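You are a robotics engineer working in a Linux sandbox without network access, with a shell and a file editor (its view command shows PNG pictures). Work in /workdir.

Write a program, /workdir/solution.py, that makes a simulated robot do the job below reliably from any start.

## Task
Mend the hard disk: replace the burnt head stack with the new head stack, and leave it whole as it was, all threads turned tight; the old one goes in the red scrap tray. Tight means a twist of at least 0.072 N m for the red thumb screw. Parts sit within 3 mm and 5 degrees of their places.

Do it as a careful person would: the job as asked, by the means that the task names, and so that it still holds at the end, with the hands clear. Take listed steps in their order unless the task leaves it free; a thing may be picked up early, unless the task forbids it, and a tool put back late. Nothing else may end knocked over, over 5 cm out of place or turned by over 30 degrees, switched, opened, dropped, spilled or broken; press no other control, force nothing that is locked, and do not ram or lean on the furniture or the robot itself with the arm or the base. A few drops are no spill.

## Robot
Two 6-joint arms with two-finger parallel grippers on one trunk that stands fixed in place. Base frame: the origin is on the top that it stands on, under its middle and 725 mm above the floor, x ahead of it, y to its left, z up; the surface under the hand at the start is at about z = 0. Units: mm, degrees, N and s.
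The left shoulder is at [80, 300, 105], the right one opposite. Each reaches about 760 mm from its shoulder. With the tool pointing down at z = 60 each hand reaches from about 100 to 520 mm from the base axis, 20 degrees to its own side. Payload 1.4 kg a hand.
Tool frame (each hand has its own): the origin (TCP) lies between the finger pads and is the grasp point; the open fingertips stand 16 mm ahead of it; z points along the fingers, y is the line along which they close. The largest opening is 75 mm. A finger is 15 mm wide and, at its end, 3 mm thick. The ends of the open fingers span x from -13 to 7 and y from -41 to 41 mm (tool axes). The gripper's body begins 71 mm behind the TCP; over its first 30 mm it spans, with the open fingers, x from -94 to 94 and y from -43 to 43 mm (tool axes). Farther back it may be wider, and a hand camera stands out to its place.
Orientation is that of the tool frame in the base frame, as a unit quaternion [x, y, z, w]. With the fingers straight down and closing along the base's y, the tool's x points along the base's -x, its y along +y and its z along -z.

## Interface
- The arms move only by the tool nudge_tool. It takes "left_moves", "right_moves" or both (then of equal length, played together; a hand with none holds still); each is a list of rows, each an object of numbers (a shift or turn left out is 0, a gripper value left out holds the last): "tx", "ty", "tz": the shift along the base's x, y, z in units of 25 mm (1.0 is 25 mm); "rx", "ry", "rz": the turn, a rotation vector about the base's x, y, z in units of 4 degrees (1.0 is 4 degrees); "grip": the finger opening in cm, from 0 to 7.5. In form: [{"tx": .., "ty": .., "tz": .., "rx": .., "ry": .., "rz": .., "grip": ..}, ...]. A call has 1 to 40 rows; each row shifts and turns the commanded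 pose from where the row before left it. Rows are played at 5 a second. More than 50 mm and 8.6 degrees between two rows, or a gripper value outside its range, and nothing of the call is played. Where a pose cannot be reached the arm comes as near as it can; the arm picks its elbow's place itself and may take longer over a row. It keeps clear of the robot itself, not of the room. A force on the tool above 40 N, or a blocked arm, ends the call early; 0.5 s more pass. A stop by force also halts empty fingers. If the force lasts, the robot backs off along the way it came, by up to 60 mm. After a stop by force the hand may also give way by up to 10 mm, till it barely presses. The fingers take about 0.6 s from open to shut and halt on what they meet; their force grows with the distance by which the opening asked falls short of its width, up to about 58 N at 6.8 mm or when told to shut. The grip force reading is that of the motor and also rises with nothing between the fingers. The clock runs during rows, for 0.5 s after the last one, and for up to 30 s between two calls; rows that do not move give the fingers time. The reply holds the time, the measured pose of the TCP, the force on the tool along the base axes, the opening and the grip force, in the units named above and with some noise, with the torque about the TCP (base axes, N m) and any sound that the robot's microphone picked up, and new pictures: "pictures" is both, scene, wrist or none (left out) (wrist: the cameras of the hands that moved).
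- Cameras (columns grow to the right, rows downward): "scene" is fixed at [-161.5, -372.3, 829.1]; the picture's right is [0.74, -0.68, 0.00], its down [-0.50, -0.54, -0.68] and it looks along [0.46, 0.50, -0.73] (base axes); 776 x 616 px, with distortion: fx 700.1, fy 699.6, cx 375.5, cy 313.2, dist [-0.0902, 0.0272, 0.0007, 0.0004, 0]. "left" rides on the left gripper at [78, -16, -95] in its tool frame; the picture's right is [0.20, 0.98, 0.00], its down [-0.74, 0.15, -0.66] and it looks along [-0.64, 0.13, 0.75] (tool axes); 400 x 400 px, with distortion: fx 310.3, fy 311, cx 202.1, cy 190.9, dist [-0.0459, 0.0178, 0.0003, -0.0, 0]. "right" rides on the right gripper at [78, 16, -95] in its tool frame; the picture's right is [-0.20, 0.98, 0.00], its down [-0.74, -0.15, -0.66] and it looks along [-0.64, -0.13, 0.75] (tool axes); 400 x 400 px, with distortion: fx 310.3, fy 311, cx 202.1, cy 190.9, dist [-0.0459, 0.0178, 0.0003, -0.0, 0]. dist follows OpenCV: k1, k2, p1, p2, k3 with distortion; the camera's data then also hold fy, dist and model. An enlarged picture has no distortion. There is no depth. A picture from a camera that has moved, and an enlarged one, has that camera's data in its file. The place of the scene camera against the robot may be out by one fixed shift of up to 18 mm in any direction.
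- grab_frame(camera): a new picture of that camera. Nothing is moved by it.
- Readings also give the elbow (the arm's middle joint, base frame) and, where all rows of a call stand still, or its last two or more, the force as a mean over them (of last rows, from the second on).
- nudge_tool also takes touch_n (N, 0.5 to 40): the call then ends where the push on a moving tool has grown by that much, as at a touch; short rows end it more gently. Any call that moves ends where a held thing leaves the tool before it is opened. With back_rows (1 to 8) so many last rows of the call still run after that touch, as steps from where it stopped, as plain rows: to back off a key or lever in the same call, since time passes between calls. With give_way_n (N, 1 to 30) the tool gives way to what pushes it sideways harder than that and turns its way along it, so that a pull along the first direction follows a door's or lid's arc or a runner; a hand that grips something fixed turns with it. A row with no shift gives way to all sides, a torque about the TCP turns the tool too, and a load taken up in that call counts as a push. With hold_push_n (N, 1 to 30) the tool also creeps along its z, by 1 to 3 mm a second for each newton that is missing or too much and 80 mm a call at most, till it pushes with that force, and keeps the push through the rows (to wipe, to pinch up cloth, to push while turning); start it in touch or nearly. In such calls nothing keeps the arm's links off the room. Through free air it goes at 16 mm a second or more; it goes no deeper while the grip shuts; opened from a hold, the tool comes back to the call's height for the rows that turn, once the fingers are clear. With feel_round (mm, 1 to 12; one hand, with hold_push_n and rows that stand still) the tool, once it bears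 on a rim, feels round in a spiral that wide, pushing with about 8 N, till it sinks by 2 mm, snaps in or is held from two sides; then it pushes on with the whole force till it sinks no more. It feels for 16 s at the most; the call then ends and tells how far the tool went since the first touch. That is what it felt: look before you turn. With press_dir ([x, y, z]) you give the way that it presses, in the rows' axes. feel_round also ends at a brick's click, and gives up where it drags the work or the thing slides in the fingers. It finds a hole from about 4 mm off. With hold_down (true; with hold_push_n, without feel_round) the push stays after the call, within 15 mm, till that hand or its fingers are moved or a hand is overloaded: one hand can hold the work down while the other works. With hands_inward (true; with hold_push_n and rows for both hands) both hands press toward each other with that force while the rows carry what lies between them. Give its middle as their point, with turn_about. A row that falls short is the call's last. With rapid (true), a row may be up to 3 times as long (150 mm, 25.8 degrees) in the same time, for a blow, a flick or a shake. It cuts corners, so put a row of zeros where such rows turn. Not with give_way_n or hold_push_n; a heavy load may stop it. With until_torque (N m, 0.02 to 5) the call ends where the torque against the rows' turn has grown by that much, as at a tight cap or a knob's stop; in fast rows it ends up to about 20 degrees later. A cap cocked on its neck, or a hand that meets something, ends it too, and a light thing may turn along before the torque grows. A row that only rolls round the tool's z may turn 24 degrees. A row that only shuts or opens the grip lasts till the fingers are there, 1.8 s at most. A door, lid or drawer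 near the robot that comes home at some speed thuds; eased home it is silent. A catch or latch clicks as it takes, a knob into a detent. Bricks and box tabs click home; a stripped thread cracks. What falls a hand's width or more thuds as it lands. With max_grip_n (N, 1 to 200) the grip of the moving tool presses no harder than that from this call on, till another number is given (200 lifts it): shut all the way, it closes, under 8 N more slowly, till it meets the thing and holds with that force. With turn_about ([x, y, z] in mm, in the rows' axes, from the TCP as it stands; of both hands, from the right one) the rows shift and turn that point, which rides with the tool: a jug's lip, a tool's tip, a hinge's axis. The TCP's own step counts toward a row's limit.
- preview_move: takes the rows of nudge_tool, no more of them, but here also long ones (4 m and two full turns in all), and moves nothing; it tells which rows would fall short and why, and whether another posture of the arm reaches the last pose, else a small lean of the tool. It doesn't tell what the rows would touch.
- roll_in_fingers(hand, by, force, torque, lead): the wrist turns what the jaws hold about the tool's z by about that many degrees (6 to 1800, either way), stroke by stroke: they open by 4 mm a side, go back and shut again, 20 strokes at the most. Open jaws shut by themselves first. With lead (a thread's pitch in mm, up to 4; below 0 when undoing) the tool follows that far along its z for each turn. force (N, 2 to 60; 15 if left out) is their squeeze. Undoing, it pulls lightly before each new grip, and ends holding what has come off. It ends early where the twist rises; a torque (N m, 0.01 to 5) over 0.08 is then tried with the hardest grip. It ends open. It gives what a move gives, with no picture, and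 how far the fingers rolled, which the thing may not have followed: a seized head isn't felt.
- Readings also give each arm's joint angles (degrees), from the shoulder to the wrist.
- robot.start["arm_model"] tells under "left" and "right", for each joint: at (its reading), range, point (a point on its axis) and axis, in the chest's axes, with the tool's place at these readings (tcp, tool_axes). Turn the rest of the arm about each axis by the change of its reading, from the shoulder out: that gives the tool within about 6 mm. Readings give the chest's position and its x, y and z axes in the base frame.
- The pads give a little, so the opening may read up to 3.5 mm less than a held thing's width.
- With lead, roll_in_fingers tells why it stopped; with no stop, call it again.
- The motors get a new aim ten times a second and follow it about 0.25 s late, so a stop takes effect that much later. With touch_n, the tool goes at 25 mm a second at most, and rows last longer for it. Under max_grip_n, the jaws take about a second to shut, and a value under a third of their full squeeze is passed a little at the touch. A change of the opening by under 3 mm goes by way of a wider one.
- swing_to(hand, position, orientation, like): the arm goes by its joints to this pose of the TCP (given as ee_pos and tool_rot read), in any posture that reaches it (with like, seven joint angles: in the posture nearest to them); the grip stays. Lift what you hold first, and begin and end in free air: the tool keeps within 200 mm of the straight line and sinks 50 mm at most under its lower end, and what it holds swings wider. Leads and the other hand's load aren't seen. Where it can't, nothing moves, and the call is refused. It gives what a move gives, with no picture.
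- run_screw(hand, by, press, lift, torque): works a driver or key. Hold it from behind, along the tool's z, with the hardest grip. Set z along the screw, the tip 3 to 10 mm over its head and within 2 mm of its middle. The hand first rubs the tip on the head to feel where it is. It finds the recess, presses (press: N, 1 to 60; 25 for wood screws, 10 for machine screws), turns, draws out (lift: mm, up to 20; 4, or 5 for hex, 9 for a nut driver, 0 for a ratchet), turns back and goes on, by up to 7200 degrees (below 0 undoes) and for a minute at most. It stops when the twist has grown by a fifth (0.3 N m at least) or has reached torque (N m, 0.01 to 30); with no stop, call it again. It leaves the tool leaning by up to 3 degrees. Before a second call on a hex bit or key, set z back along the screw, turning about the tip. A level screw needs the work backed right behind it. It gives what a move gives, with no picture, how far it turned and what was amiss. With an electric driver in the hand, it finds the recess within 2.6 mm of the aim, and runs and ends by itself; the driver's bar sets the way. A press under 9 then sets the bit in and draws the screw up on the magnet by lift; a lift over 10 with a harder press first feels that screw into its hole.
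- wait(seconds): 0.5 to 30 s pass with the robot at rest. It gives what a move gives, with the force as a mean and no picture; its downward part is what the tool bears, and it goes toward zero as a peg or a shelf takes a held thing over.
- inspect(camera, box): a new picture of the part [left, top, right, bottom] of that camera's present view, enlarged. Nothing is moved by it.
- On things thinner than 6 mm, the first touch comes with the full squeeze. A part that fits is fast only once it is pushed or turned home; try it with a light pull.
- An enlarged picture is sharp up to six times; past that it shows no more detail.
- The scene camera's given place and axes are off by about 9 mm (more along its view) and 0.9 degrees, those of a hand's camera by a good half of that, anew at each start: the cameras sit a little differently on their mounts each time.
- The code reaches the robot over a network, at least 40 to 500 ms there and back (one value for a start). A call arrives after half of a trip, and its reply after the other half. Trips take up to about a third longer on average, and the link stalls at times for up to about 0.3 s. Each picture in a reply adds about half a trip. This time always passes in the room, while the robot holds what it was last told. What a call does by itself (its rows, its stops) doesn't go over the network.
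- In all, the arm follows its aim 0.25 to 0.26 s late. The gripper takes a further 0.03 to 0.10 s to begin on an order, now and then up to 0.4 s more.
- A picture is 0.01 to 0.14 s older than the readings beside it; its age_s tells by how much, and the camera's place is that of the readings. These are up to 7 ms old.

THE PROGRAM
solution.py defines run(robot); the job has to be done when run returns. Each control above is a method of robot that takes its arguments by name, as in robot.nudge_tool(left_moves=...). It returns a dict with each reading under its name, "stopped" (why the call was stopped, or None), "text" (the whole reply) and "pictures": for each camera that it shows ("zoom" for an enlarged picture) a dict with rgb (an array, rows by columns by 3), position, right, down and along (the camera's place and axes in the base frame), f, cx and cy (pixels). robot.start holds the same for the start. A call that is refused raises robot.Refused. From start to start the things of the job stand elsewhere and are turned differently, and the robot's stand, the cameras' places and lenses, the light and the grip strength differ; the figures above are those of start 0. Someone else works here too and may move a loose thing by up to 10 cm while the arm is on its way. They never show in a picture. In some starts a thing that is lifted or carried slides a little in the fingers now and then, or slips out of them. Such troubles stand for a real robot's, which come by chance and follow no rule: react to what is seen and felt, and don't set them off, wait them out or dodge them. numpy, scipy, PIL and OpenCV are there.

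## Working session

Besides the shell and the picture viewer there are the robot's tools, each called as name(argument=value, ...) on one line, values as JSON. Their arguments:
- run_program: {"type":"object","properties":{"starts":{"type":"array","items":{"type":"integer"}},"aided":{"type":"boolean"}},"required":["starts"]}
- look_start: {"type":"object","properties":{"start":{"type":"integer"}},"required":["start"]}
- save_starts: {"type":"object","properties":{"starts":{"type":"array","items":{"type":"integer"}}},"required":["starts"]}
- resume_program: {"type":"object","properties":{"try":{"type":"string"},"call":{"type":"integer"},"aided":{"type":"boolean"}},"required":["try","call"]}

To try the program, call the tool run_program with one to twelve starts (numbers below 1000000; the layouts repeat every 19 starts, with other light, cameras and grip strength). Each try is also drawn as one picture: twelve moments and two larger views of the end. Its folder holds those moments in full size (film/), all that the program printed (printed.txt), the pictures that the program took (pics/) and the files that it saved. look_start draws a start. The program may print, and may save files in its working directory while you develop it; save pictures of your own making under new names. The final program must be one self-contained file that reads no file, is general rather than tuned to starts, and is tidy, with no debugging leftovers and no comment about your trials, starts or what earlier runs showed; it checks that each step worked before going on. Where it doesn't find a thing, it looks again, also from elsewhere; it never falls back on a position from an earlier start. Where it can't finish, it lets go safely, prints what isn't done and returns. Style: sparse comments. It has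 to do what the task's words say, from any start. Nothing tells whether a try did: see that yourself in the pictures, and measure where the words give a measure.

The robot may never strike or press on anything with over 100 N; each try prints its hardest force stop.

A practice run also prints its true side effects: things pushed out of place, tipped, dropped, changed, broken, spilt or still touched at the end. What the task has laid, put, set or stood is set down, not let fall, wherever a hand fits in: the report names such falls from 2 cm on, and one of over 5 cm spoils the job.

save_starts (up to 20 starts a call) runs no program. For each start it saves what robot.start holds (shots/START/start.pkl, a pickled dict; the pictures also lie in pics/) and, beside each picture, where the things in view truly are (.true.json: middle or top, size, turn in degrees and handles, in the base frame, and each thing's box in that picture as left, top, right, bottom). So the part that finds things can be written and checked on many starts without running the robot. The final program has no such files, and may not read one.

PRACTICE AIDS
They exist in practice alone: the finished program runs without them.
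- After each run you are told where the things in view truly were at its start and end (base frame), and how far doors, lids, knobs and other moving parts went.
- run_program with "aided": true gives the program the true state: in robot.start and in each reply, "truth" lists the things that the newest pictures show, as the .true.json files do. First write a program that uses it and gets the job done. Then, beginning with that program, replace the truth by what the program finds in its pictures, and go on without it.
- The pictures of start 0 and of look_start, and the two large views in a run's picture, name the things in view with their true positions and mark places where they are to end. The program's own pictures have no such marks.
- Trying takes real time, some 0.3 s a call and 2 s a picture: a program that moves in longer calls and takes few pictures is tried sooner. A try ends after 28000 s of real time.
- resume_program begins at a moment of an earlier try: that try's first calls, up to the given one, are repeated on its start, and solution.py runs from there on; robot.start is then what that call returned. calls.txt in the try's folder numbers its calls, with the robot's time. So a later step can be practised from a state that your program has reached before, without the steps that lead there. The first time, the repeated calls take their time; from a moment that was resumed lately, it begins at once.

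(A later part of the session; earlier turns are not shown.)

```bash
cd /workdir && ls && wc src/*.py dev.py && cat build.sh && cat src/f_job.py
```

```text
__pycache__
build.sh
dbg.py
dev.py
ed.py
exp
lg.sh
mont.py
pics
plot.py
runs
sh.py
short.py
shots
solution.py
src
src_024
src_old1
st.py
start0
v
  112   310  2371 src/a_geom.py
  269  1777 13560 src/b_vision.py
  123   777  5876 src/c_models.py
  339  2005 15993 src/d_arm.py
  301  1703 14301 src/e_hand.py
  500  2774 24927 src/f_job.py
   67   272  4361 dev.py
 1711  9618 81389 total
#!/bin/bash
# usage: build.sh [exp/x.py ...]   (dev build);  build.sh final
cd /workdir
if [ "$1" = final ]; then cat src/[a-z]_*.py | grep -v '# dev$' > solution.py; else cat src/[a-z]_*.py dev.py "$@" > solution.py; fi
python3 -m py_compile solution.py
# ---------------------------------------------------------------- the job

HEAD = 16.0  # how far above its tip a screw is held
IDLE = 10.0  # degrees of a stroke that the screw does not follow
TIGHT = 0.095  # N m, with a margin over what is asked
LEANS = (0, -12, 12, -24, 24, -36, 36)
TRIES = 3


class Job:
    def __init__(self, robot):
        self.left, self.right, self.scene = Hand(robot, "left"), Hand(robot, "right"), Overhead(robot)
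        self.disk = Thing("disk", cradle().plus(cover(), COVER_SEAT))
        self.holder, self.tray, self.stand = Thing("screw holder", holder()), Thing("tray", tray()), Thing("stand", stand())
        self.cover = Thing("cover", cover(), [grasp(27.5, 270, lean) for lean in (-8, -20)],
                           [grasp(27.5, yaw, lean) for lean in (0, -20) for yaw in range(0, 360, 45)],
                           (14, 19), 32, 45, 76, (0, -135, 0))
        self.magnet = Thing("magnet", magnet(), [grasp(8, 180, -27) @ pose(-2.5 * UP)],
                            [grasp(10, yaw, lean) for lean in LEANS for yaw in (180, 0)], (38, 43), 52, 50, 64, (-115, 0, 0))
        by_hub = [grasp(12.3, 180, x=-2.5)]
        anyhow = [grasp(z, yaw, lean, x) for z, x in ((12, 0), (14, 0), (10, 14), (12, 14)) for lean in LEANS for yaw in (180, 0)]
        self.new = Thing("new head stack", stack(LIGHT), by_hub, anyhow, (5, 16), 23, 40, 78, (-110, 100, 0))
        self.new.mark = self.new.shape.only("wire", "bore")
        self.burnt = Thing("burnt head stack", stack(0), by_hub, anyhow, (5, 16), 23, 40, 66, (-110, 100, 0))
        self.screws = [Thing(f"screw {k + 1}", screw(), widths=(11.5, 15.5), opening=28, force=30) for k in range(4)]
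        self.failures = 0

    @property
    def things(self):
        return [self.disk, self.holder, self.tray, self.stand, self.cover, self.magnet, self.new, self.burnt, *self.screws]

    def seats(self):
        return [(self.cover, COVER_SEAT), (self.magnet, MAGNET_SEAT), (self.burnt, STACK_SEAT @ PARKED), (self.new, STACK_SEAT @ PARKED),
                *((thing, flat_pose(*post, SCREW_HOME)) for thing, post in zip(self.screws, POSTS))]

    def seat_of(self, thing):
        return self.disk.T @ dict(self.seats())[thing]

    def hole(self, thing):
        return self.holder.T @ pose([HOLDER_HOLES[self.screws.index(thing)], 0, 4])

    def note(self, thing, host):
        """Notes what the thing now sits in, if anything, and keeps the shapes of disk and holder in step."""
        thing.host, shut = host, (host if thing is self.cover else self.cover.host) is self.disk
        self.disk.shape, self.holder.shape = cradle() if shut else body(), holder()
        for part, seat in self.seats():
            if part.host is self.disk and (part is self.cover or part in self.screws or not shut):
                self.disk.shape = self.disk.shape.plus(part.shape, seat, part is self.cover)
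            elif part.host is self.holder:
                self.holder.shape = self.holder.shape.plus(part.shape, inv(self.holder.T) @ self.hole(part), False)
        if thing in self.screws:
            thing.showing = host and thing.shape.only("head")

    # ---- finding things

    def park(self):
        for hand in (self.right, self.left):
            if not hand.held:
                hand.park()

    def use(self, hand):
        """Clears the other arm away; at first use, learns this arm's errors from looks at the disk."""
        (self.right if hand is self.left else self.left).park()
        if not hand.aligned:
            views = [hand.view_of(self.disk.middle, [roll], 90) for roll in (0, 65, -65)]
            seen = 0
            for view in (view for view in views if view is not None):
                hand.travel(view, 100)
                hand.find_mount()
                seen += hand.mounted and hand.sight(self.disk)
            require(seen > 1, f"the {hand.side} hand does not see the disk")
            hand.aligned = True

    def sight(self):
        return self.left.sight(self.disk)

    def survey(self):
        disk, scene, hand = self.disk, self.scene, self.left
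        for arm in (hand, self.right):
            arm.find_mount()
            arm.choose_rest(scene.camera[:3, 3], self.failures)
        self.park()
        views = scene.survey()
        require(scene.spot(disk, views, [ROUGH, ASKEW], 0.42), "the disk is not found")
        level = flat_pose(*disk.T[:2, 3], 0, yaw_of(disk.T))
        scene.camera, disk.T = level @ inv(disk.T) @ scene.camera, level
        for thing in (self.holder, self.tray, self.stand, self.new):
            scene.spot(thing, views)
        seen, view = disk.copy(), hand.view_of(disk.middle, height=100)
        require(view is not None, "the disk is out of reach")
        hand.travel(view, 100)
        require(hand.measure(seen, [spread(s, s, 8, 4, 4, 5) for s in (15, 25, 40)]), "the left hand does not see the disk")
        shift = (seen.T - disk.T)[:3, 3] * [1, 1, 0]
        scene.camera = shifted(scene.camera, shift)
        for thing in self.things:
            thing.T = None if thing.T is None else shifted(thing.T, shift)
        for thing in (self.cover, self.magnet, self.burnt, *self.screws):
            thing.T = self.seat_of(thing)
            self.note(thing, disk)
        self.use(hand)

    def look_for(self, thing, point):
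        """Seeks the thing round a point with the camera of a hand that gets there."""
        for hand in (self.left, self.right)[:1 if self.left.held else 2]:
            view = hand.view_of(point)
            if view is not None:
                self.use(hand)
                hand.travel(view)
                if thing.T is not None and norm(thing.middle - point) < 20 and hand.measure(thing, (ROUGH, ASKEW, TUMBLED), 0.8, 70):
                    return hand
                pic = hand.picture()
                return hand if hand.spot(thing, [(pic, point + 60 * heading(a), 45) for a in range(45, 360, 90)]) else None

    def find(self, thing):
        """Looks where the thing was, then from overhead, then all over the table. Gives the hand that sees it."""
        def guesses():
            if thing.T is not None:
                yield thing.middle
            self.park()
            if self.scene.spot(thing, self.scene.survey()):
                yield thing.middle
            tour = [apply(self.disk.T, [x, y, 0]) for y in range(240, -250, -120) for x in (-130, 0, 130)[::(-1) ** (y // 120 % 2)]]
            for point in tour:
                if self.look_for(thing, point):
                    yield thing.middle

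        for point in guesses():
            hand = self.look_for(thing, point)
            if hand:
                return hand
        raise Failure(f"the {thing.name} is not found")

    # ---- moving loose things

    def usable(self, hand, thing, grasps):
        """The grasps that the hand reaches with room for its fingers, each after its cost, the best first."""
        others = [other for other in self.things if other is not thing and other.T is not None and not other.host
                  and other.distance(thing.middle) < 130]
        rated = []
        for rank, grip in enumerate(grasps):
            tool = thing.T @ grip
            points = apply(tool, np.vstack([finger_points(thing.opening), finger_points(thing.widths[1]), HAND_POINTS[64:]]))
            room = min([points[:, 2].min() + 1] + [other.distance(points) for other in others])
            if room > 0.5 and hand.reaches(tool):
                rated.append((rank / len(grasps) + max(0, 2.5 - room) + 4 * (1 + tool[2, 2]), grip))
        return sorted(rated, key=lambda r: r[0])

    def free_place(self, thing, ways):
        """The first of the ways (hand and grasp) that reaches a bare spot where the thing is handy, and that spot."""
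        self.park()
        room, near = self.scene.bare_mat(), apply(self.disk.T, thing.spare)
        grid = np.array([[x, y, 0.0] for x in range(90, 480, 15) for y in range(-240, 380, 15)])
        outline = np.vstack([s * thing.shape.rows[::3, :3] for s in (1, 0.75, 0.5, 0.25)])
        yaws = yaw_of(self.seat_of(thing)) + np.array([0, 25, -25, 50, 90, -60, 120, 150])
        places = [(norm(p - near) + 8 * rank, p, yaw) for rank, yaw in enumerate(yaws)
                  for p in grid[room(grid[:, None] + outline @ rotz(yaw).T).min(1) > 14]]
        places = [flat_pose(*p, yaw) for _, p, yaw in sorted(places, key=lambda p: p[0])]
        for hand, grip in ways:
            for place in places:
                if hand.reaches(place @ grip) and any(all(self.left.reaches(shifted(place, 5 * heading(a)) @ fitting)
                                                          for a in (0, 120, 240)) for fitting in thing.fitting):
                    log("place", hand.side, pose_twist(grip @ pose(PAD, DOWN)), "to", place[:2, 3], yaw_of(place))  # dev
                    return hand, grip, place
        raise Failure(f"no hand can move the {thing.name} to a free spot")

    def pick(self, hand, thing, grip):
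        self.use(hand)
        hand.close_in(thing, grip, lambda: hand.measure(thing, (KNOWN, ROUGH, ASKEW)), thing.opening)
        hand.rise(20)
        hand.check_hold()
        self.note(thing, None)

    def put_aside(self):
        for hand in (self.right, self.left):
            if hand.held:
                hand.set_down(self.free_place(hand.held, [(hand, inv(hand.hold))])[2])

    def lay_ready(self, thing):
        """Moves the thing till the left hand can take it as it has to be built in, and gives that grasp."""
        self.put_aside()
        for _ in range(3):
            hand = self.find(thing)
            for other in (self.holder, self.stand, self.tray):
                if other.T is not None and other.distance(thing.middle) < 40:
                    hand.measure(other)
            if tilt_of(thing.T) < 8 and thing.T[2, 3] < 5:
                thing.T = flat_pose(*thing.T[:2, 3], 0, yaw_of(thing.T))
                fitting = self.usable(self.left, thing, thing.fitting)
                if fitting and fitting[0][0] < 1.2:
                    return fitting[0][1]
            ways = sorted(((cost + 0.3 * (hand is self.right), hand, grip) for hand in (self.left, self.right)
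                           for cost, grip in self.usable(hand, thing, thing.moving)), key=lambda way: way[0])
            log("ways", len(ways), [round(float(w[0]), 2) for w in ways[:5]])  # dev
            first = min(self.failures, len(ways) - 1)
            hand, grip, place = self.free_place(thing, [way[1:] for way in ways[first:first + 8]])
            self.pick(hand, thing, grip)
            hand.set_down(place)
        raise Failure(f"the {thing.name} cannot be laid ready")

    def take(self, thing):
        self.pick(self.left, thing, self.lay_ready(thing))

    def draw_out(self, thing, host):
        """Lifts the held part out. If what it sat in comes along, sets both back and lets go."""
        hand, start, before = self.left, self.left.tool, host.copy()
        seen = hand.measure(before)
        hand.rise(9, 2)
        if hand.tool[2, 3] < start[2, 3] + 5:
            hand.dip(-3, PAD)
        after, gained = before.copy(), hand.tool[2, 3] - start[2, 3]
        lifted = 3.6
        if seen and hand.measure(after, (KNOWN, spread(2, 2, 4, 3, 3, 1))):
            lifted = apply(after.T @ inv(before.T), thing.T[:3, 3])[2] - thing.T[2, 3]
        log(" host lifted", lifted, "of", gained)  # dev
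        if lifted > gained / 2:
            hand.move(shifted(start, -UP), 2, 0)
            hand.sink(hand.tool[2, 3] - start[2, 3] - 0.5, PAD)
            hand.held = None
            hand.grip(thing.opening)
            return False
        self.note(thing, None)
        hand.move(shifted(start, UP * 18), 3, 0)
        hand.check_hold()
        return True

    # ---- screws

    def head_grasp(self, thing):
        """The grasp of a screw that is home, at roll 0, and the rolls between which the hand can turn it."""
        hand, point, rolls, best = self.left, self.seat_of(thing)[:3, 3], np.arange(-135, 136, 5), None
        for lean in (-8, -14, 0, 8):
            postures = [hand.posture(hand.facing(point + 3 * UP, roll) @ grasp(HEAD, lean=lean), 5) for roll in rolls]
            barred = rolls[[q is None for q in postures]]
            span = barred[barred < 0].max(initial=-140) + 5, barred[barred >= 0].min(initial=140) - 5
            if best is None or np.ptp(span) > np.ptp(best[1]) + 20:
                best = hand.facing(point) @ grasp(HEAD, lean=lean), span
            if np.ptp(best[1]) > 190:
                break
        log(" span", best[1])  # dev
        require(np.ptp(best[1]) > 80, f"the {thing.name} is out of reach")
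        return best

    def straddle(self, thing, head, roll):
        """Brings the open fingers round the head of a screw in the disk, and sees how far it stands above its tight place."""
        hand, seat = self.left, self.seat_of(thing)
        head = shifted(head, UP * thing.undone)
        goal = rolled(head, roll)
        if norm(apply(hand.tool, PAD) - apply(head, PAD)) > 6:
            hand.grip(thing.opening)
            hand.go(shifted(goal, UP * 20))
            self.sight()
            hand.move(shifted(goal, UP))
        now = wrap(bearing(hand.tool[:3, 1]) - bearing(head[:3, 1]))
        if abs(now - roll) > 8:
            hand.follow(hand.ring(head, (now, roll)))
        thing.T = shifted(seat, UP * thing.undone)
        require(self.sight() and hand.measure(thing, [spread(0.4, 0.4, 2, 0.5, 0.5, 0.01)]), f"the {thing.name} is not seen")
        log(" rise", thing.name, thing.T[:3, 3] - seat[:3, 3], thing.undone)  # dev
        hand.settle(goal, PAD, 0.8, 5, 1.2)
        return thing.T[2, 3] - seat[2, 3]

    def spin(self, thing, head, rolls, strokes, forces):
        hand, bias = self.left, np.zeros(3)
        lead = np.sign(rolls[1] - rolls[0]) * (np.ptp(rolls) - IDLE) / 360 * PITCH
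        for k in range(strokes):
            thing.undone = np.clip(thing.undone + lead, 0, THREAD)
            hand.stroke(shifted(head, UP * thing.undone), rolls, forces[k > 0], bias)
            require(not hand.heard("crack"), f"the thread of the {thing.name} cracked")
            miss = apply(hand.tool, PAD) - apply(head, PAD) - UP * thing.undone
            log("  stroke", miss)  # dev
            bias = (bias - 0.6 * miss).clip(-4, 4)

    def unscrew(self, thing):
        """The stroke that frees the screw does not let go of it, since a loose screw is easily flung out."""
        hand, (head, rolls) = self.left, self.head_grasp(thing)
        gain = np.ptp(rolls) - IDLE
        for _ in range(8):
            thing.undone = min(thing.undone, self.straddle(thing, head, rolls[0]) + 0.7)
            turn = (THREAD - thing.undone) / PITCH * 360 - gain / 2
            if turn > gain / 4:
                strokes = int(turn / gain) + 1
                self.spin(thing, head, (rolls[0], rolls[0] + turn / strokes + IDLE), strokes, (45, 25))
                continue
            hand.close_on(thing)
            hand.follow(hand.ring(shifted(head, UP * (THREAD - 0.5)), rolls), 0)
            if self.draw_out(thing, self.cover):
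                return
        raise Failure(f"the {thing.name} does not come loose")

    def upright(self, point, rolls):
        """A pose at the point for the held screw, in which the hand reaches it."""
        hand = self.left
        for roll in rolls:
            place = hand.facing(point, roll + 90 - bearing(inv(hand.hold)[:3, 1]))
            if hand.reaches(place @ inv(hand.hold)):
                return place[:3, :3]
        raise Failure(f"the place for the {hand.held.name} is out of reach")

    def stow(self, thing):
        hand = self.left
        if self.failures:
            self.find(self.holder)
        R = self.upright(self.hole(thing)[:3, 3], (0, 30, -30, 60, -60, 90, -90))
        hand.insert(lambda: pose(self.hole(thing)[:3, 3], R), 8, lambda: hand.measure(self.holder), 0.8)
        hand.let_go()
        self.note(thing, self.holder)
        if not hand.measure(thing) or norm((thing.T - self.hole(thing))[:3, 3]) > 4:
            self.note(thing, None)
            raise Failure(f"the {thing.name} is not in the holder")

    def remove_screw(self, thing):
        self.use(self.left)
        if thing.host is self.disk:
            self.unscrew(thing)
        if thing.host is None:
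            require(self.left.held is thing, f"the {thing.name} is lost")
            self.stow(thing)

    def fit_screw(self, thing):
        hand, mouth = self.left, self.seat_of(thing)[:3, 3] + UP * THREAD
        self.use(hand)
        head, rolls = self.head_grasp(thing)
        if thing.host is self.holder:
            if self.failures:
                self.find(self.holder)
            thing.T = hand.facing(self.hole(thing)[:3, 3])
            self.pick(hand, thing, inv(hand.facing(mouth - UP * THREAD)) @ head)
        if thing.host is None:
            require(hand.held is thing, f"the {thing.name} is lost")
            inward = self.disk.middle - mouth
            R = self.upright(mouth, sorted((0, 30, 60, 90), key=lambda roll: rolled(head, roll)[:3, 0] @ inward))
            hand.insert(lambda: pose(mouth, R), 4.7, self.sight, 0.8)
            now = wrap(bearing(hand.tool[:3, 1]) - bearing(head[:3, 1]))
            hand.follow(hand.ring(pose(mouth - 2 * UP, R) @ inv(hand.hold), (0, rolls[0] + 10 - now)), 0)
            hand.held, thing.undone = None, THREAD
            hand.grip(thing.opening)
            self.note(thing, self.disk)
        self.tighten(thing, head, rolls[::-1])

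    def tighten(self, thing, head, rolls):
        """The grip is so light that the fingers slide on the head before the thread is harmed."""
        hand, lead = self.left, (np.ptp(rolls) - IDLE) / 360 * PITCH
        for force in (23, 23, 26, 30, 35):
            thing.undone = np.clip(self.straddle(thing, head, rolls[0]) + 0.3, thing.undone, THREAD)
            self.spin(thing, head, rolls, int(thing.undone / lead + 2), (14, 14))
            if self.straddle(thing, head, rolls[0]) < 1 and hand.twist(head, rolls[0], force) > TIGHT:
                return hand.rise(20)
        raise Failure(f"the {thing.name} does not get tight")

    # ---- cover, magnet and head stacks

    def remove(self, thing, take_off):
        hand = self.left
        if thing.host is self.disk:
            _, grip, place = self.free_place(thing, [(hand, grip) for grip in thing.fitting])
            take_off(grip)
            hand.check_hold()
            hand.set_down(place)
        else:
            self.lay_ready(thing)

    def lift_cover(self, grip):
        hand, thing = self.left, self.cover
        hand.close_in(thing, grip, self.sight, thing.opening)
        self.note(thing, None)
        hand.rise(22, 3)

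    def pull_magnet(self, grip):
        """The magnet holds harder than the disk weighs, so the right hand keeps the disk down."""
        hand, helper, thing, axes = self.left, self.right, self.magnet, self.disk.T[:3, :3]
        press = self.disk.T @ pose([-48, -42.5, 15.9], rotz(-97) @ rotm([0, 47, 0]) @ rotz(90) @ DOWN) @ pose(-TIP * UP)
        aside = shifted(press, axes @ [-8, -60, 45])
        self.use(helper)
        helper.grip(0, 10)
        helper.travel(aside)
        helper.sight(self.disk)
        hand.close_in(thing, grip, self.sight, thing.opening)
        for step in ([0, -6, 12], [0, 0, 4]):
            helper.move(shifted(press, axes @ step), 8)
            helper.sight(self.disk)
        helper.move(shifted(press, -UP), 3, 0)
        resting, start, slack = helper.aim, hand.tool, hand.aim
        try:
            helper.ease_to(resting + helper.strain(axes @ [0, 4, -18], TIP * UP), 8)
            pull = hand.strain(unit(2 * UP - start[:3, 2]), PAD)
            for force in range(5, 20):
                hand.ease_to(slack + force * pull, 1)
                log("  pull", force, (hand.tool - start)[:3, 3])  # dev
                if hand.heard("pop") or hand.tool[2, 3] > start[2, 3] + 4.5:
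                    break
            else:
                hand.ease_to(slack)
                hand.let_go()
                raise Failure("the magnet does not come off")
            hand.move(shifted(start, UP * 14), 3, 0)
            self.note(thing, None)
        finally:
            helper.ease_to(resting)
            helper.move(shifted(press, axes @ [0, -15, 15]))
            helper.move(aside)
        helper.park()

    def scrap_stack(self):
        hand, thing = self.left, self.burnt
        self.find(self.tray)
        self.use(hand)
        if thing.host is self.disk:
            hand.close_in(thing, pose([0, 0.3, 0]) @ thing.fitting[0], self.sight, 19)
            require(self.draw_out(thing, self.disk), "the burnt head stack sticks")
        if hand.held is not thing:
            self.take(thing)
        places = (flat_pose(*self.tray.middle[:2], 4, yaw_of(self.tray.T) + turn + end) @ pose(thing.shape.middle * [-1, 0, 0])
                  for turn in (0, 15, -15, 30, -30, 45, -45) for end in (0, 180))
        place = next((place for place in places if hand.reaches(place @ inv(hand.hold), 45)), None)
        require(place is not None, "the tray is out of reach")
        hand.carry(shifted(place, UP * 26))
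        before = self.tray.middle
        require(hand.measure(self.tray) and norm(self.tray.middle - before) < 10, "the tray is not where it was")
        hand.set_down(place)

    def fit(self, thing, put_in):
        hand, seat = self.left, self.seat_of(thing)
        if thing.host is None:
            self.take(thing)
            put_in(seat)
            hand.let_go()
            self.note(thing, self.disk)
        require(self.sight(), "the disk is not seen")
        seen = hand.measure(thing)
        miss = pose_twist(inv(seat) @ thing.T)
        log("seated", thing.name, miss)  # dev
        if not seen or norm(miss[:3]) > 2.5 or norm(miss[3:]) > 4:
            self.note(thing, None)
            raise Failure(f"the {thing.name} does not sit in its place")
        thing.T = seat

    def thread_stack(self, seat):
        self.left.insert(lambda: seat, 11, self.sight, 0.9, 0.5)

    def snap_magnet(self, seat):
        hand = self.left
        hand.insert(lambda: seat, 5, self.sight, 0.7, 0.6)
        slack = hand.aim
        for force in (4, 8, 12):
            hand.ease_to(slack + hand.strain(-force * unit(2 * UP - hand.tool[:3, 2]), PAD), 3)
            log("  push", force, pose_twist(inv(seat) @ hand.load))  # dev
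        hand.ease_to(slack)

    def lower_cover(self, seat):
        self.left.insert(lambda: seat, 15, lambda: True, 1.3, 0.3)

    # ---- the whole

    def recover(self):
        """Frees the hands after a failed step; a loose thing that is still in the fingers stays there."""
        for hand in (self.right, self.left):
            if hand.held and (hand.held.host or hand.opening < hand.held.widths[0]):
                hand.held = None
            if not hand.held and hand.tool[2, 3] < TRAVEL:
                hand.grip(min(hand.opening + 6, 75))
            if hand.tool[2, 3] < TRAVEL - 20:
                hand.rise(20)

    def attempt(self, name, step, *args):
        for self.failures in range(TRIES):
            try:
                step(*args)
                return True
            except Failure as failure:
                print(f"Trouble in the step '{name}': {failure}.")
                log("FAIL", name, failure)  # dev
                with contextlib.suppress(Failure):
                    self.recover()
        return False

    def work(self):
        steps = [("find the disk", self.survey),
                 ("lay the new head stack ready", self.lay_ready, self.new),
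                 ("find the screw holder", self.find, self.holder),
                 *((f"take out {thing.name}", self.remove_screw, thing) for thing in self.screws),
                 ("take off the cover", self.remove, self.cover, self.lift_cover),
                 ("take off the magnet", self.remove, self.magnet, self.pull_magnet),
                 ("put the burnt head stack in the tray", self.scrap_stack),
                 ("fit the new head stack", self.fit, self.new, self.thread_stack),
                 ("fit the magnet", self.fit, self.magnet, self.snap_magnet),
                 ("fit the cover", self.fit, self.cover, self.lower_cover),
                 *((f"fit and tighten {thing.name}", self.fit_screw, thing) for thing in self.screws)]
        for k, step in enumerate(steps):
            if not checkpoint(self, k, step[0]): continue  # dev
            if not self.attempt(*step):
                print("Not done: " + "; ".join(step[0] for step in steps[k:]) + ".")
                self.attempt("set down what is held", self.put_aside)
                break
        else:
            print("The disk is mended.")
        self.attempt("take the hands away", self.park)


def run(robot):
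    Job(robot).work()
```

```bash
cd /workdir && cat src/e_hand.py && cat dev.py && cat exp/off.py && cat lg.sh
```

```text
# ---------------------------------------------------------------- cameras and hands

KNOWN = spread(1.5, 1.5, 1, 0.4, 0.4, 1)
ROUGH = spread(6, 6, 3, 1.5, 1.5, 5)
ASKEW = spread(6, 6, 6, 8, 8, 6)
TUMBLED = spread(8, 8, 8, 14, 14, 12)
SLIDES = spread(0.6, 0.5, 0.6, 0.5, 1, 1), spread(2.5, 0.7, 2.5, 2, 6, 4), spread(5, 1.5, 5, 8, 14, 10)
PROBES = [np.zeros(3)] * 2 + [r * heading(a) for r, first in ((1, 0), (1.8, 45)) for a in first + np.array([0, 180, 90, 270])]


def grasp(z, yaw=0.0, lean=0.0, x=0.0):
    """The tool's pose on a thing. At yaw 180 the camera is on the thing's +x side; a lean below 0 lowers the camera."""
    return pose([x, 0, z], rotz(yaw) @ DOWN @ rotm([0, lean, 0])) @ pose(-PAD)


def rolled(tool, angle):
    """The tool's pose turned about the upright through the point between its fingers."""
    centre = pose(apply(tool, PAD))
    return centre @ flat_pose(0, 0, 0, angle) @ inv(centre) @ tool


class Thing:
    """`fitting` are the grasps with which it is built in, `moving` more with which it can be moved, best first."""

    def __init__(self, name, shape, fitting=(), moving=(), widths=(0, 0), opening=0, force=0, height=TRAVEL, spare=(0, 0, 0)):
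        self.name, self.shape = name, shape
        self.fitting, self.moving = list(fitting), [*fitting, *moving]
        self.widths, self.opening, self.force, self.height, self.spare = widths, opening, force, height, spare
        self.T = self.host = self.mark = self.showing = None
        self.undone = 0.0

    @property
    def middle(self):
        return apply(self.T, self.shape.middle)

    def copy(self, T=None):
        twin = copy.copy(self)
        twin.T = self.T if T is None else T
        return twin

    def distance(self, points):
        return self.shape.distance(apply(inv(self.T), points)).min()


def best_fit(pics, shape, T, doubts, enough=0.85, best=None):
    """Fits with ever more doubt about the guess till most of the outline is found."""
    for doubt in doubts:
        if best is None or best.quality < enough:
            fit = Fit(pics, shape, T, doubt, tries=2500)
            fit = Fit(pics, shape, fit.T, doubt, coarse=False)
            if best is None or fit.quality > best.quality + 0.04:
                best = fit
    note_fit(best, pics, T)  # dev
    return best


class Eye:
    def __init__(self, robot, name):
        self.robot, self.name = robot, name
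        self.wide = Picture(robot.start["pictures"][name])

    def picture(self, box=None):
        box = [0, 0, *self.wide.size] if box is None else box
        pic = Picture(self.robot.inspect(camera=self.name, box=[int(b) for b in box])["pictures"]["zoom"])
        note_pic(self, pic)  # dev
        return pic

    def zoom(self, point, radius):
        P, size = apply(inv(self.camera), point), self.wide.size
        half = size * np.clip(radius * self.wide.f / max(P[2], 1) / size.min(), 1 / 12, 1 / 2)
        uv = self.wide.project(P).clip(half, size - half)
        return self.picture([*(uv - half), *(uv + half)])

    def close_up(self, thing):
        return self.zoom(thing.middle, thing.shape.radius + 14)

    def measure(self, thing, doubts=(KNOWN, ROUGH), least=0.55, points=0):
        """Updates the thing's pose if it is seen near where it was thought to be, and tells how well, else 0."""
        fit = best_fit([self.close_up(thing)], thing.showing or thing.shape, inv(self.camera) @ thing.T, doubts)
        log("  measure", self.name, thing.name, fit.quality, fit.count, pose_twist(inv(thing.T) @ self.camera @ fit.T))  # dev
        if fit.quality < least or fit.count < points:
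            return 0
        thing.T = self.camera @ fit.T
        return fit.quality

    def spot(self, thing, views, doubts=(ROUGH, ASKEW, TUMBLED), least=0.66):
        """Seeks the thing in views, each a picture with the middle and half width of a square on the table."""
        found = [f for pic, centre, half in views for f in sweep(pic, self.camera, thing.mark or thing.shape, centre, half)]
        found.sort(key=lambda f: -f[0])
        log("  spot", thing.name, [(round(float(s), 2), T[:2, 3].round().tolist()) for s, T in found[:5]])  # dev
        best = 0
        for score, T in found[:5]:
            likely = thing.copy(T)
            if best < 0.8 and score > max(0.3, found[0][0] - 0.2):
                quality = self.measure(likely, doubts, least, 70)
                best, thing.T = max((best, thing.T), (quality, likely.T), key=lambda f: f[0])
        return best


class Overhead(Eye):
    def __init__(self, robot):
        super().__init__(robot, "scene")
        self.camera = self.wide.given

    def survey(self):
        centres = [np.array([x, y, 0.0]) for x in (160, 390) for y in (-160, 70, 300)]
        return [(self.zoom(centre, 215), centre, 120) for centre in centres]

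    def bare_mat(self):
        """Gives a function that tells how far the mat is bare round points."""
        cell, corner = 3, np.array([0, -330, 0])
        grid = corner + cell * np.stack(np.meshgrid(range(200), range(260), 0, indexing="ij"), -1)[:, :, 0]
        maps, shown = plan_view(self.picture(), self.camera, grid, 1.5)
        green = maps[GREEN - 1]
        bare = shown & (green > 0.45 * np.percentile(green[shown], 75))
        room = cell * cv2.distanceTransform(np.pad(bare, 1).astype(np.uint8), cv2.DIST_L2, 5)
        return lambda X: room[tuple(np.moveaxis(((X - corner)[..., :2] / cell + 1.5).astype(int).clip(0, bare.shape), -1, 0))]


class Hand(Arm, Eye):
    def __init__(self, robot, side):
        Arm.__init__(self, robot, side)
        Eye.__init__(self, robot, side)
        self.mount = inv(self.kin.home) @ self.wide.given
        self.held, self.hold = None, None
        self.mounted = self.aligned = False

    @property
    def camera(self):
        return self.tool @ self.mount

    @property
    def load(self):
        return self.tool @ self.hold

    def picture(self, box=None):
        pic = super().picture(box)
        pic.blockers = [hull_planes(apply(inv(self.mount), hull), 1.2) for hull in hand_hulls(self.opening)]
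        return pic

    def past_load(self, pic):
        """Marks what the held thing hides in the picture."""
        if self.held:
            pic.blockers += [hull_planes(apply(inv(self.mount) @ self.hold, c), 0.8) for c in self.held.shape.corners]
        return pic

    def close_up(self, thing):
        return self.past_load(super().close_up(thing))

    def find_mount(self):
        """Finds from the fingers' outline how the camera sits on the hand."""
        if self.mounted:
            return
        pics = [Eye.picture(self), Eye.picture(self, np.tile(self.wide.size, 2) * [0.175, 0.075, 0.825, 0.725])]
        fit = Fit(pics, fingers(self.opening, -LIGHT), inv(self.mount), spread(4, 4, 4, 0.2, 0.2, 0.2))
        fit = Fit(pics, fingers(self.opening, ANY), fit.T, spread(2, 2, 2, 0.2, 0.2, 0.2), coarse=False)
        log("mount", self.side, pose_twist(inv(self.mount) @ inv(fit.T)), fit.quality)  # dev
        if fit.quality > 0.8:
            self.mount, self.mounted = inv(fit.T), True

    def sight(self, landmark):
        """Corrects the arm's model by a look at a thing whose place is known."""
        H = adjoint(inv(landmark.T) @ self.tool) @ self.kin.sensitivity(self.q)
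        doubt = H @ self.kin.cov @ H.T + spread(1, 1, 1, 0.3, 0.3, 0.3)
        pic = self.past_load(self.picture())
        fit = best_fit([pic], landmark.shape, inv(self.camera) @ landmark.T, (doubt, 2 * doubt, 5 * doubt), 0.65)
        log("  sight", self.side, fit.quality, fit.count, pose_twist(inv(landmark.T) @ self.camera @ fit.T))  # dev
        if fit.quality > 0.5:
            noise = np.linalg.inv(fit.info + 1e-3 * np.eye(6)) + spread(0.15, 0.15, 0.1, 0.04, 0.04, 0.06)
            self.kin.learn(self.q, self.mount @ fit.T, landmark.T, noise)
        return fit.quality > 0.5

    def facing(self, point, roll=0.0):
        """An upright frame at a point, in which a grasp of yaw 0 takes about that roll of the wrist."""
        return pose(point, rotz(bearing(point - self.foot) + roll))

    def view_of(self, point, rolls=(0, 50, -50, 90, -90), height=80.0):
        """A pose over the point from which the camera sees it, or None."""
        poses = (self.facing([*point[:2], 0], roll) @ grasp(height, lean=lean) for lean in (0, -12, 12, -24) for roll in rolls)
        return next((T for T in poses if self.posture(T, 6) is not None), None)

    def close_in(self, thing, grip, look, opening):
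        """Lowers the open fingers round the thing and shuts them. `look` renews what is known of its place."""
        def over(height):
            return thing.T @ pose(UP * height) @ grip

        self.grip(opening)
        self.go(shifted(over(5), UP * 23))
        require(look(), f"the {thing.name} is not seen where it was")
        self.hover(over(5), 6)
        require(look(), f"the {thing.name} is not seen where it was")
        self.settle(over(5), PAD, 0.45, 1.5)
        self.dip((self.tool - over(0))[2, 3], PAD)
        before = thing.T
        look()
        moved = pose_twist(inv(before) @ thing.T)
        require(norm(moved[:3]) < 4 and norm(moved[3:]) < 8, f"the {thing.name} moved")
        self.settle(over(0), PAD, 1, 2.5, 0.9)
        self.close_on(thing)

    def close_on(self, thing):
        self.grip(0, thing.force)
        log(" close", thing.name, self.opening, self.reply[self.side + "_grasp_force"], apply(inv(thing.T) @ self.tool, PAD))  # dev
        require(thing.widths[0] < self.opening < thing.widths[1], f"the fingers did not close on the {thing.name}")
        self.held, self.hold = thing, inv(self.tool) @ thing.T

    def check_hold(self):
        """Sees how the held thing now lies in the fingers."""
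        thing = self.held
        pic = self.zoom(apply(self.load, thing.shape.middle), thing.shape.radius + 10)
        H, T = adjoint(inv(self.hold) @ pose(PAD)), inv(self.mount) @ self.hold
        doubts = [H @ slide @ H.T for slide in SLIDES]
        fit = best_fit([pic], thing.shape, T, doubts, 0.75, Fit([pic], thing.shape, T, doubts[0], coarse=False))
        log("  hold", thing.name, fit.quality, fit.count, pose_twist(inv(self.hold) @ self.mount @ fit.T), self.opening)  # dev
        require(fit.quality > 0.4 and self.opening > thing.widths[0], f"the {thing.name} is not seen in the fingers")
        self.hold = self.mount @ fit.T
        thing.T = self.load

    def carry(self, place):
        self.go(place @ inv(self.hold), self.held.height)
        self.check_hold()

    def let_go(self):
        thing = self.held
        thing.T, self.held = self.load, None
        self.grip(self.opening + 5)
        self.rise(20)
        self.grip(max(thing.opening, 34))

    def set_down(self, place):
        """Stands the held thing on a level surface and sees that it stays."""
        thing = self.held
        self.carry(shifted(place, UP * 26))
        self.hover(place @ inv(self.hold), 5)
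        self.sink(15, PAD)
        log("  down", self.load[:3, 3] - place[:3, 3])  # dev
        self.let_go()
        require(self.measure(thing, (KNOWN, ROUGH, ASKEW), 0.4), f"the {thing.name} is not where it was set down")

    def insert(self, seat, entry, look, play, turn=5.0):
        """Lowers the held thing to `seat()`. It meets its guide `entry` mm above that, and may be off by `play` there."""
        def over(height, aside=(0, 0, 0)):
            return seat() @ pose(UP * height + aside) @ inv(self.hold)

        def height():
            return (inv(seat()) @ self.load)[2, 3]

        self.carry(shifted(seat(), UP * (entry + 14)))
        require(look(), f"the place for the {self.held.name} is not seen")
        for aside in play * np.array(PROBES):
            self.hover(over(entry, aside), 3.5)
            self.check_hold()
            for _ in range(3):
                look()
                if height() < entry + 1.2:
                    self.dip(-2.5, PAD)
                before = self.load
                self.settle(over(entry, aside), self.hold[:3, 3], play / 4, turn)
                if norm((self.load - before)[:2, 3]) < 1.5:
                    break
            entered = self.sink(height() - entry + 2.7, self.hold[:3, 3])
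            log(" peck", aside, pose_twist(inv(seat()) @ self.load), height() - entry)  # dev
            if entered:
                self.move(over(-2, aside), 2.5, 0)
                self.sink(height() - 1.5, self.hold[:3, 3])
                self.check_hold()
                log(" home", pose_twist(inv(seat()) @ self.load))  # dev
                if height() < 2 and tilt_of(self.load) < 6:
                    return
            self.rise(entry + 3 - height(), 3)
        raise Failure(f"the {self.held.name} does not go into its place")

    def ring(self, head, rolls, q=None, pace=21):
        """The joints' way round an upright screw from one roll to another; `head` is the grasp at roll 0."""
        turns = rolls[0] + eased(abs(rolls[1] - rolls[0]) / pace) * (rolls[1] - rolls[0])
        return self.trace([rolled(head, turn) for turn in turns], q)

    def stroke(self, head, rolls, force, bias):
        """Grips, turns from one roll to the other, opens and comes back."""
        self.restate_aim(100)
        out = self.ring(shifted(head, -UP), rolls)
        back = self.ring(shifted(head, bias), rolls[::-1], out[-1])
        turning, lean = self.leading(out, self.q, self.aim - self.q)
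        returning, lean = self.leading(back, out[-1], lean)
        self.play([0, *turning, 28, *returning, back[-1] + lean], (out + back)[:-2], max_grip_n=force)

    def twist(self, head, roll, force):
        """Turns on slowly with that grip and then without. Gives the torque, from how far the wrist trails its aim."""
        lags = []
        self.restate_aim()
        for k in range(6):
            if k % 4 == 0:
                self.grip(7 * k, force)
            path = self.ring(head, (roll - 14 * k, roll - 14 * k - 14), pace=6)
            aims, lean = self.leading(path, self.q, self.aim - self.q)
            self.play(aims + [path[-1] + lean], path)
            lags.append(abs(self.aim - self.q)[ROLL])
        log(" twist", force, np.array(lags))  # dev
        return (np.mean(sorted(lags[:4])[2:]) - np.mean(lags[4:])) * STIFFNESS[ROLL] / 1000




import pickle,traceback,time,os
np.set_printoptions(precision=2,suppress=True,linewidth=220)
DEV=dict(resume=None,stop=None,only=None);REC=[];SHOTS=[];FITS=[];_f=[]
def log(*a):
    if not _f:_f.append(open('log.txt','w'))
    print(*[round(float(x),2) if isinstance(x,(float,np.floating)) else x for x in a],f'#{len(SHOTS)-1}',file=_f[0],flush=True)
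class Rec:
    def __init__(s,r): s.r=r;s.start=r.start;s.Refused=r.Refused;s.last=r.start
    def __getattr__(s,k):
        fn=getattr(s.r,k)
        def call(**kw):
            t=time.time();out=fn(**kw);REC.append((k,kw,{**{a:b for a,b in out.items() if a!='pictures'},'real':time.time()-t}));s.last=out
            if k=='inspect':
                z=out['pictures']['zoom'];SHOTS.append(dict(side=kw['camera'],shot={a:b for a,b in z.items() if a!='rgb'},jpg=cv2.imencode('.jpg',np.asarray(z['rgb'],np.uint8)[:,:,::-1],[1,96,cv2.IMWRITE_JPEG_SAMPLING_FACTOR,cv2.IMWRITE_JPEG_SAMPLING_FACTOR_444])[1],truth=out.get('truth'),call=len(REC),tag=''))
            for l in out['text'].split('\n'):
                if l.startswith('heard'):log('   ***',l)
            if out.get('stopped'):log('   *** stopped',out['stopped'])
            return out
        return call
def truth(name,rep=None): return [o for o in ((rep or SHOTS[-1]).get('truth') or []) if o['name']==name and 'centre' in o]
def note_pic(eye,pic):
    pic.n=len(SHOTS)-1;SHOTS[-1].update(cam=eye.camera,**{k:getattr(eye,k) for k in('mount','opening','q','hold') if hasattr(eye,k)},held=getattr(getattr(eye,'held',None),'name',None))
def note_fit(fit,pics,T):
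    p=pics[0];keep,uv,n,kind,_=fit.shape.edges(p,fit.T);ok=np.zeros(0,bool)
    if len(keep): off,sc=find_edges(p,uv,n,kind,3);ok=(sc>.2)&(abs(off)<1.5)
    FITS.append(dict(n=p.n,names=sorted(set(fit.shape.names)),guess=T,T=fit.T,uv=uv.astype(np.float32),ok=ok,quality=fit.quality))
def state_of(job):
    def plain(v):
        if isinstance(v,Thing): return ('THING',v.name)
        if isinstance(v,Kinematics): return ('KIN',v.__dict__)
        return v
    def ok(v): return not isinstance(v,(Shape,Picture,Rec,Eye)) and not callable(v) and not (isinstance(v,(list,tuple)) and any(isinstance(x,(Thing,Eye)) for x in v))
    S={n:{k:plain(v) for k,v in o.__dict__.items() if ok(v)} for n,o in dict(job=job,left=job.left,right=job.right,scene=job.scene).items()}
    S['things']={t.name:{k:(v and v.name if k=='host' else v) for k,v in t.__dict__.items() if k in('T','host','undone')} for t in things_of(job)};return S
def things_of(job): return list({t.name:t for v in job.__dict__.values() for t in (v if isinstance(v,(list,tuple)) else [v]) if isinstance(t,Thing)}.values())
def restore(job,S):
    T={t.name:t for t in things_of(job)}
    for n,o in dict(job=job,left=job.left,right=job.right,scene=job.scene).items():
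        for k,v in S[n].items():
            if isinstance(v,tuple) and len(v)==2 and isinstance(v[0],str) and v[0]=='KIN': o.kin.__dict__.update(v[1])
            else: setattr(o,k,T[v[1]] if isinstance(v,tuple) and len(v)==2 and isinstance(v[0],str) and v[0]=='THING' else v)
    for k,v in S['things'].items():
        if k in T:T[k].__dict__.update(v);T[k].host=T.get(v.get('host'))
    for t in (job.cover,*job.screws): job.note(t,t.host)
class Halt(BaseException): pass
def checkpoint(job,i,name):
    if i<DEV.get('first',0): return False
    log('STEP',i,name,'calls',DEV.get('calls',0)+len(REC),'clock',job.left.robot.last.get('clock'))
    pickle.dump(dict(state=state_of(job),calls=DEV.get('calls',0)+len(REC)),open(f'ck{i}.pkl','wb'))
    if DEV['stop'] is not None and i>=DEV['stop']: raise Halt
    return DEV['only'] is None or i in DEV['only']
def main(job): job.work()
def run(robot):
    robot=Rec(robot)
    try:
        if DEV['resume']:
            d,i=DEV['resume'];robot.start=pickle.load(open(f'/workdir/runs/{d}/start.pkl','rb'))
        pickle.dump(robot.start,open('start.pkl','wb'));job=Job(robot)
        if DEV['resume']:
            C=pickle.load(open(f'/workdir/runs/{d}/ck{i}.pkl','rb'));restore(job,C['state']);DEV.update(first=i,calls=C['calls'])
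        main(job)
    except Halt: pass
    except Exception: log(traceback.format_exc());print('EXC',traceback.format_exc()[-300:])
    log('END clock',robot.last.get('clock'),'cpu',time.process_time())
    pickle.dump(dict(rec=REC,shots=SHOTS,fits=FITS),open('rec.pkl','wb'))
import sys,pickle,time,glob; sys.path[:0]=['exp','.']
for f in sorted(glob.glob('src/[a-z]_*.py'))+['dbg.py','dev.py']: exec(compile(open(f).read(),f,'exec'))
from mont import mont
from sh import load,img,rgb_of,folder
def log(*a): pass
def note_fit(*a): pass
def pic_of(s):
    p=Picture({**s['shot'],'rgb':rgb_of(s)})
    if 'mount' in s:p.blockers=[hull_planes(apply(inv(s['mount']),h),1.2) for h in hand_hulls(s['opening'])]
    return p
def back(p,T,uv,z):
    C=inv(T);d=C[:3,:3]@p.rays(uv);return C[:3,3]+d*(z-C[2,3])/d[2]
class Dummy: pass
def job_of(run,i):
    r=Dummy();r.start=pickle.load(open(folder(run)+'/start.pkl','rb'));j=Job(r);restore(j,pickle.load(open(folder(run)+f'/ck{i}.pkl','rb'))['state']);return j
#!/bin/bash
# lg.sh RUN.START FROM TO [extra exclude regex]
d=$(printf '/workdir/runs/%03d_start%s' ${1%.*} ${1#*.})
awk -v a=$2 -v b=$3 '/^STEP/{k=$2} k>=a && k<=b' $d/log.txt | grep -Ev "${4:-settle|stroke}" | sed -E 's/\[ +/[/g; s/ +/ /g; s/ \]/]/g; s/measure left/meas/; s/sight left/sight/; s/ head stack//' | cut -c1-170
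```

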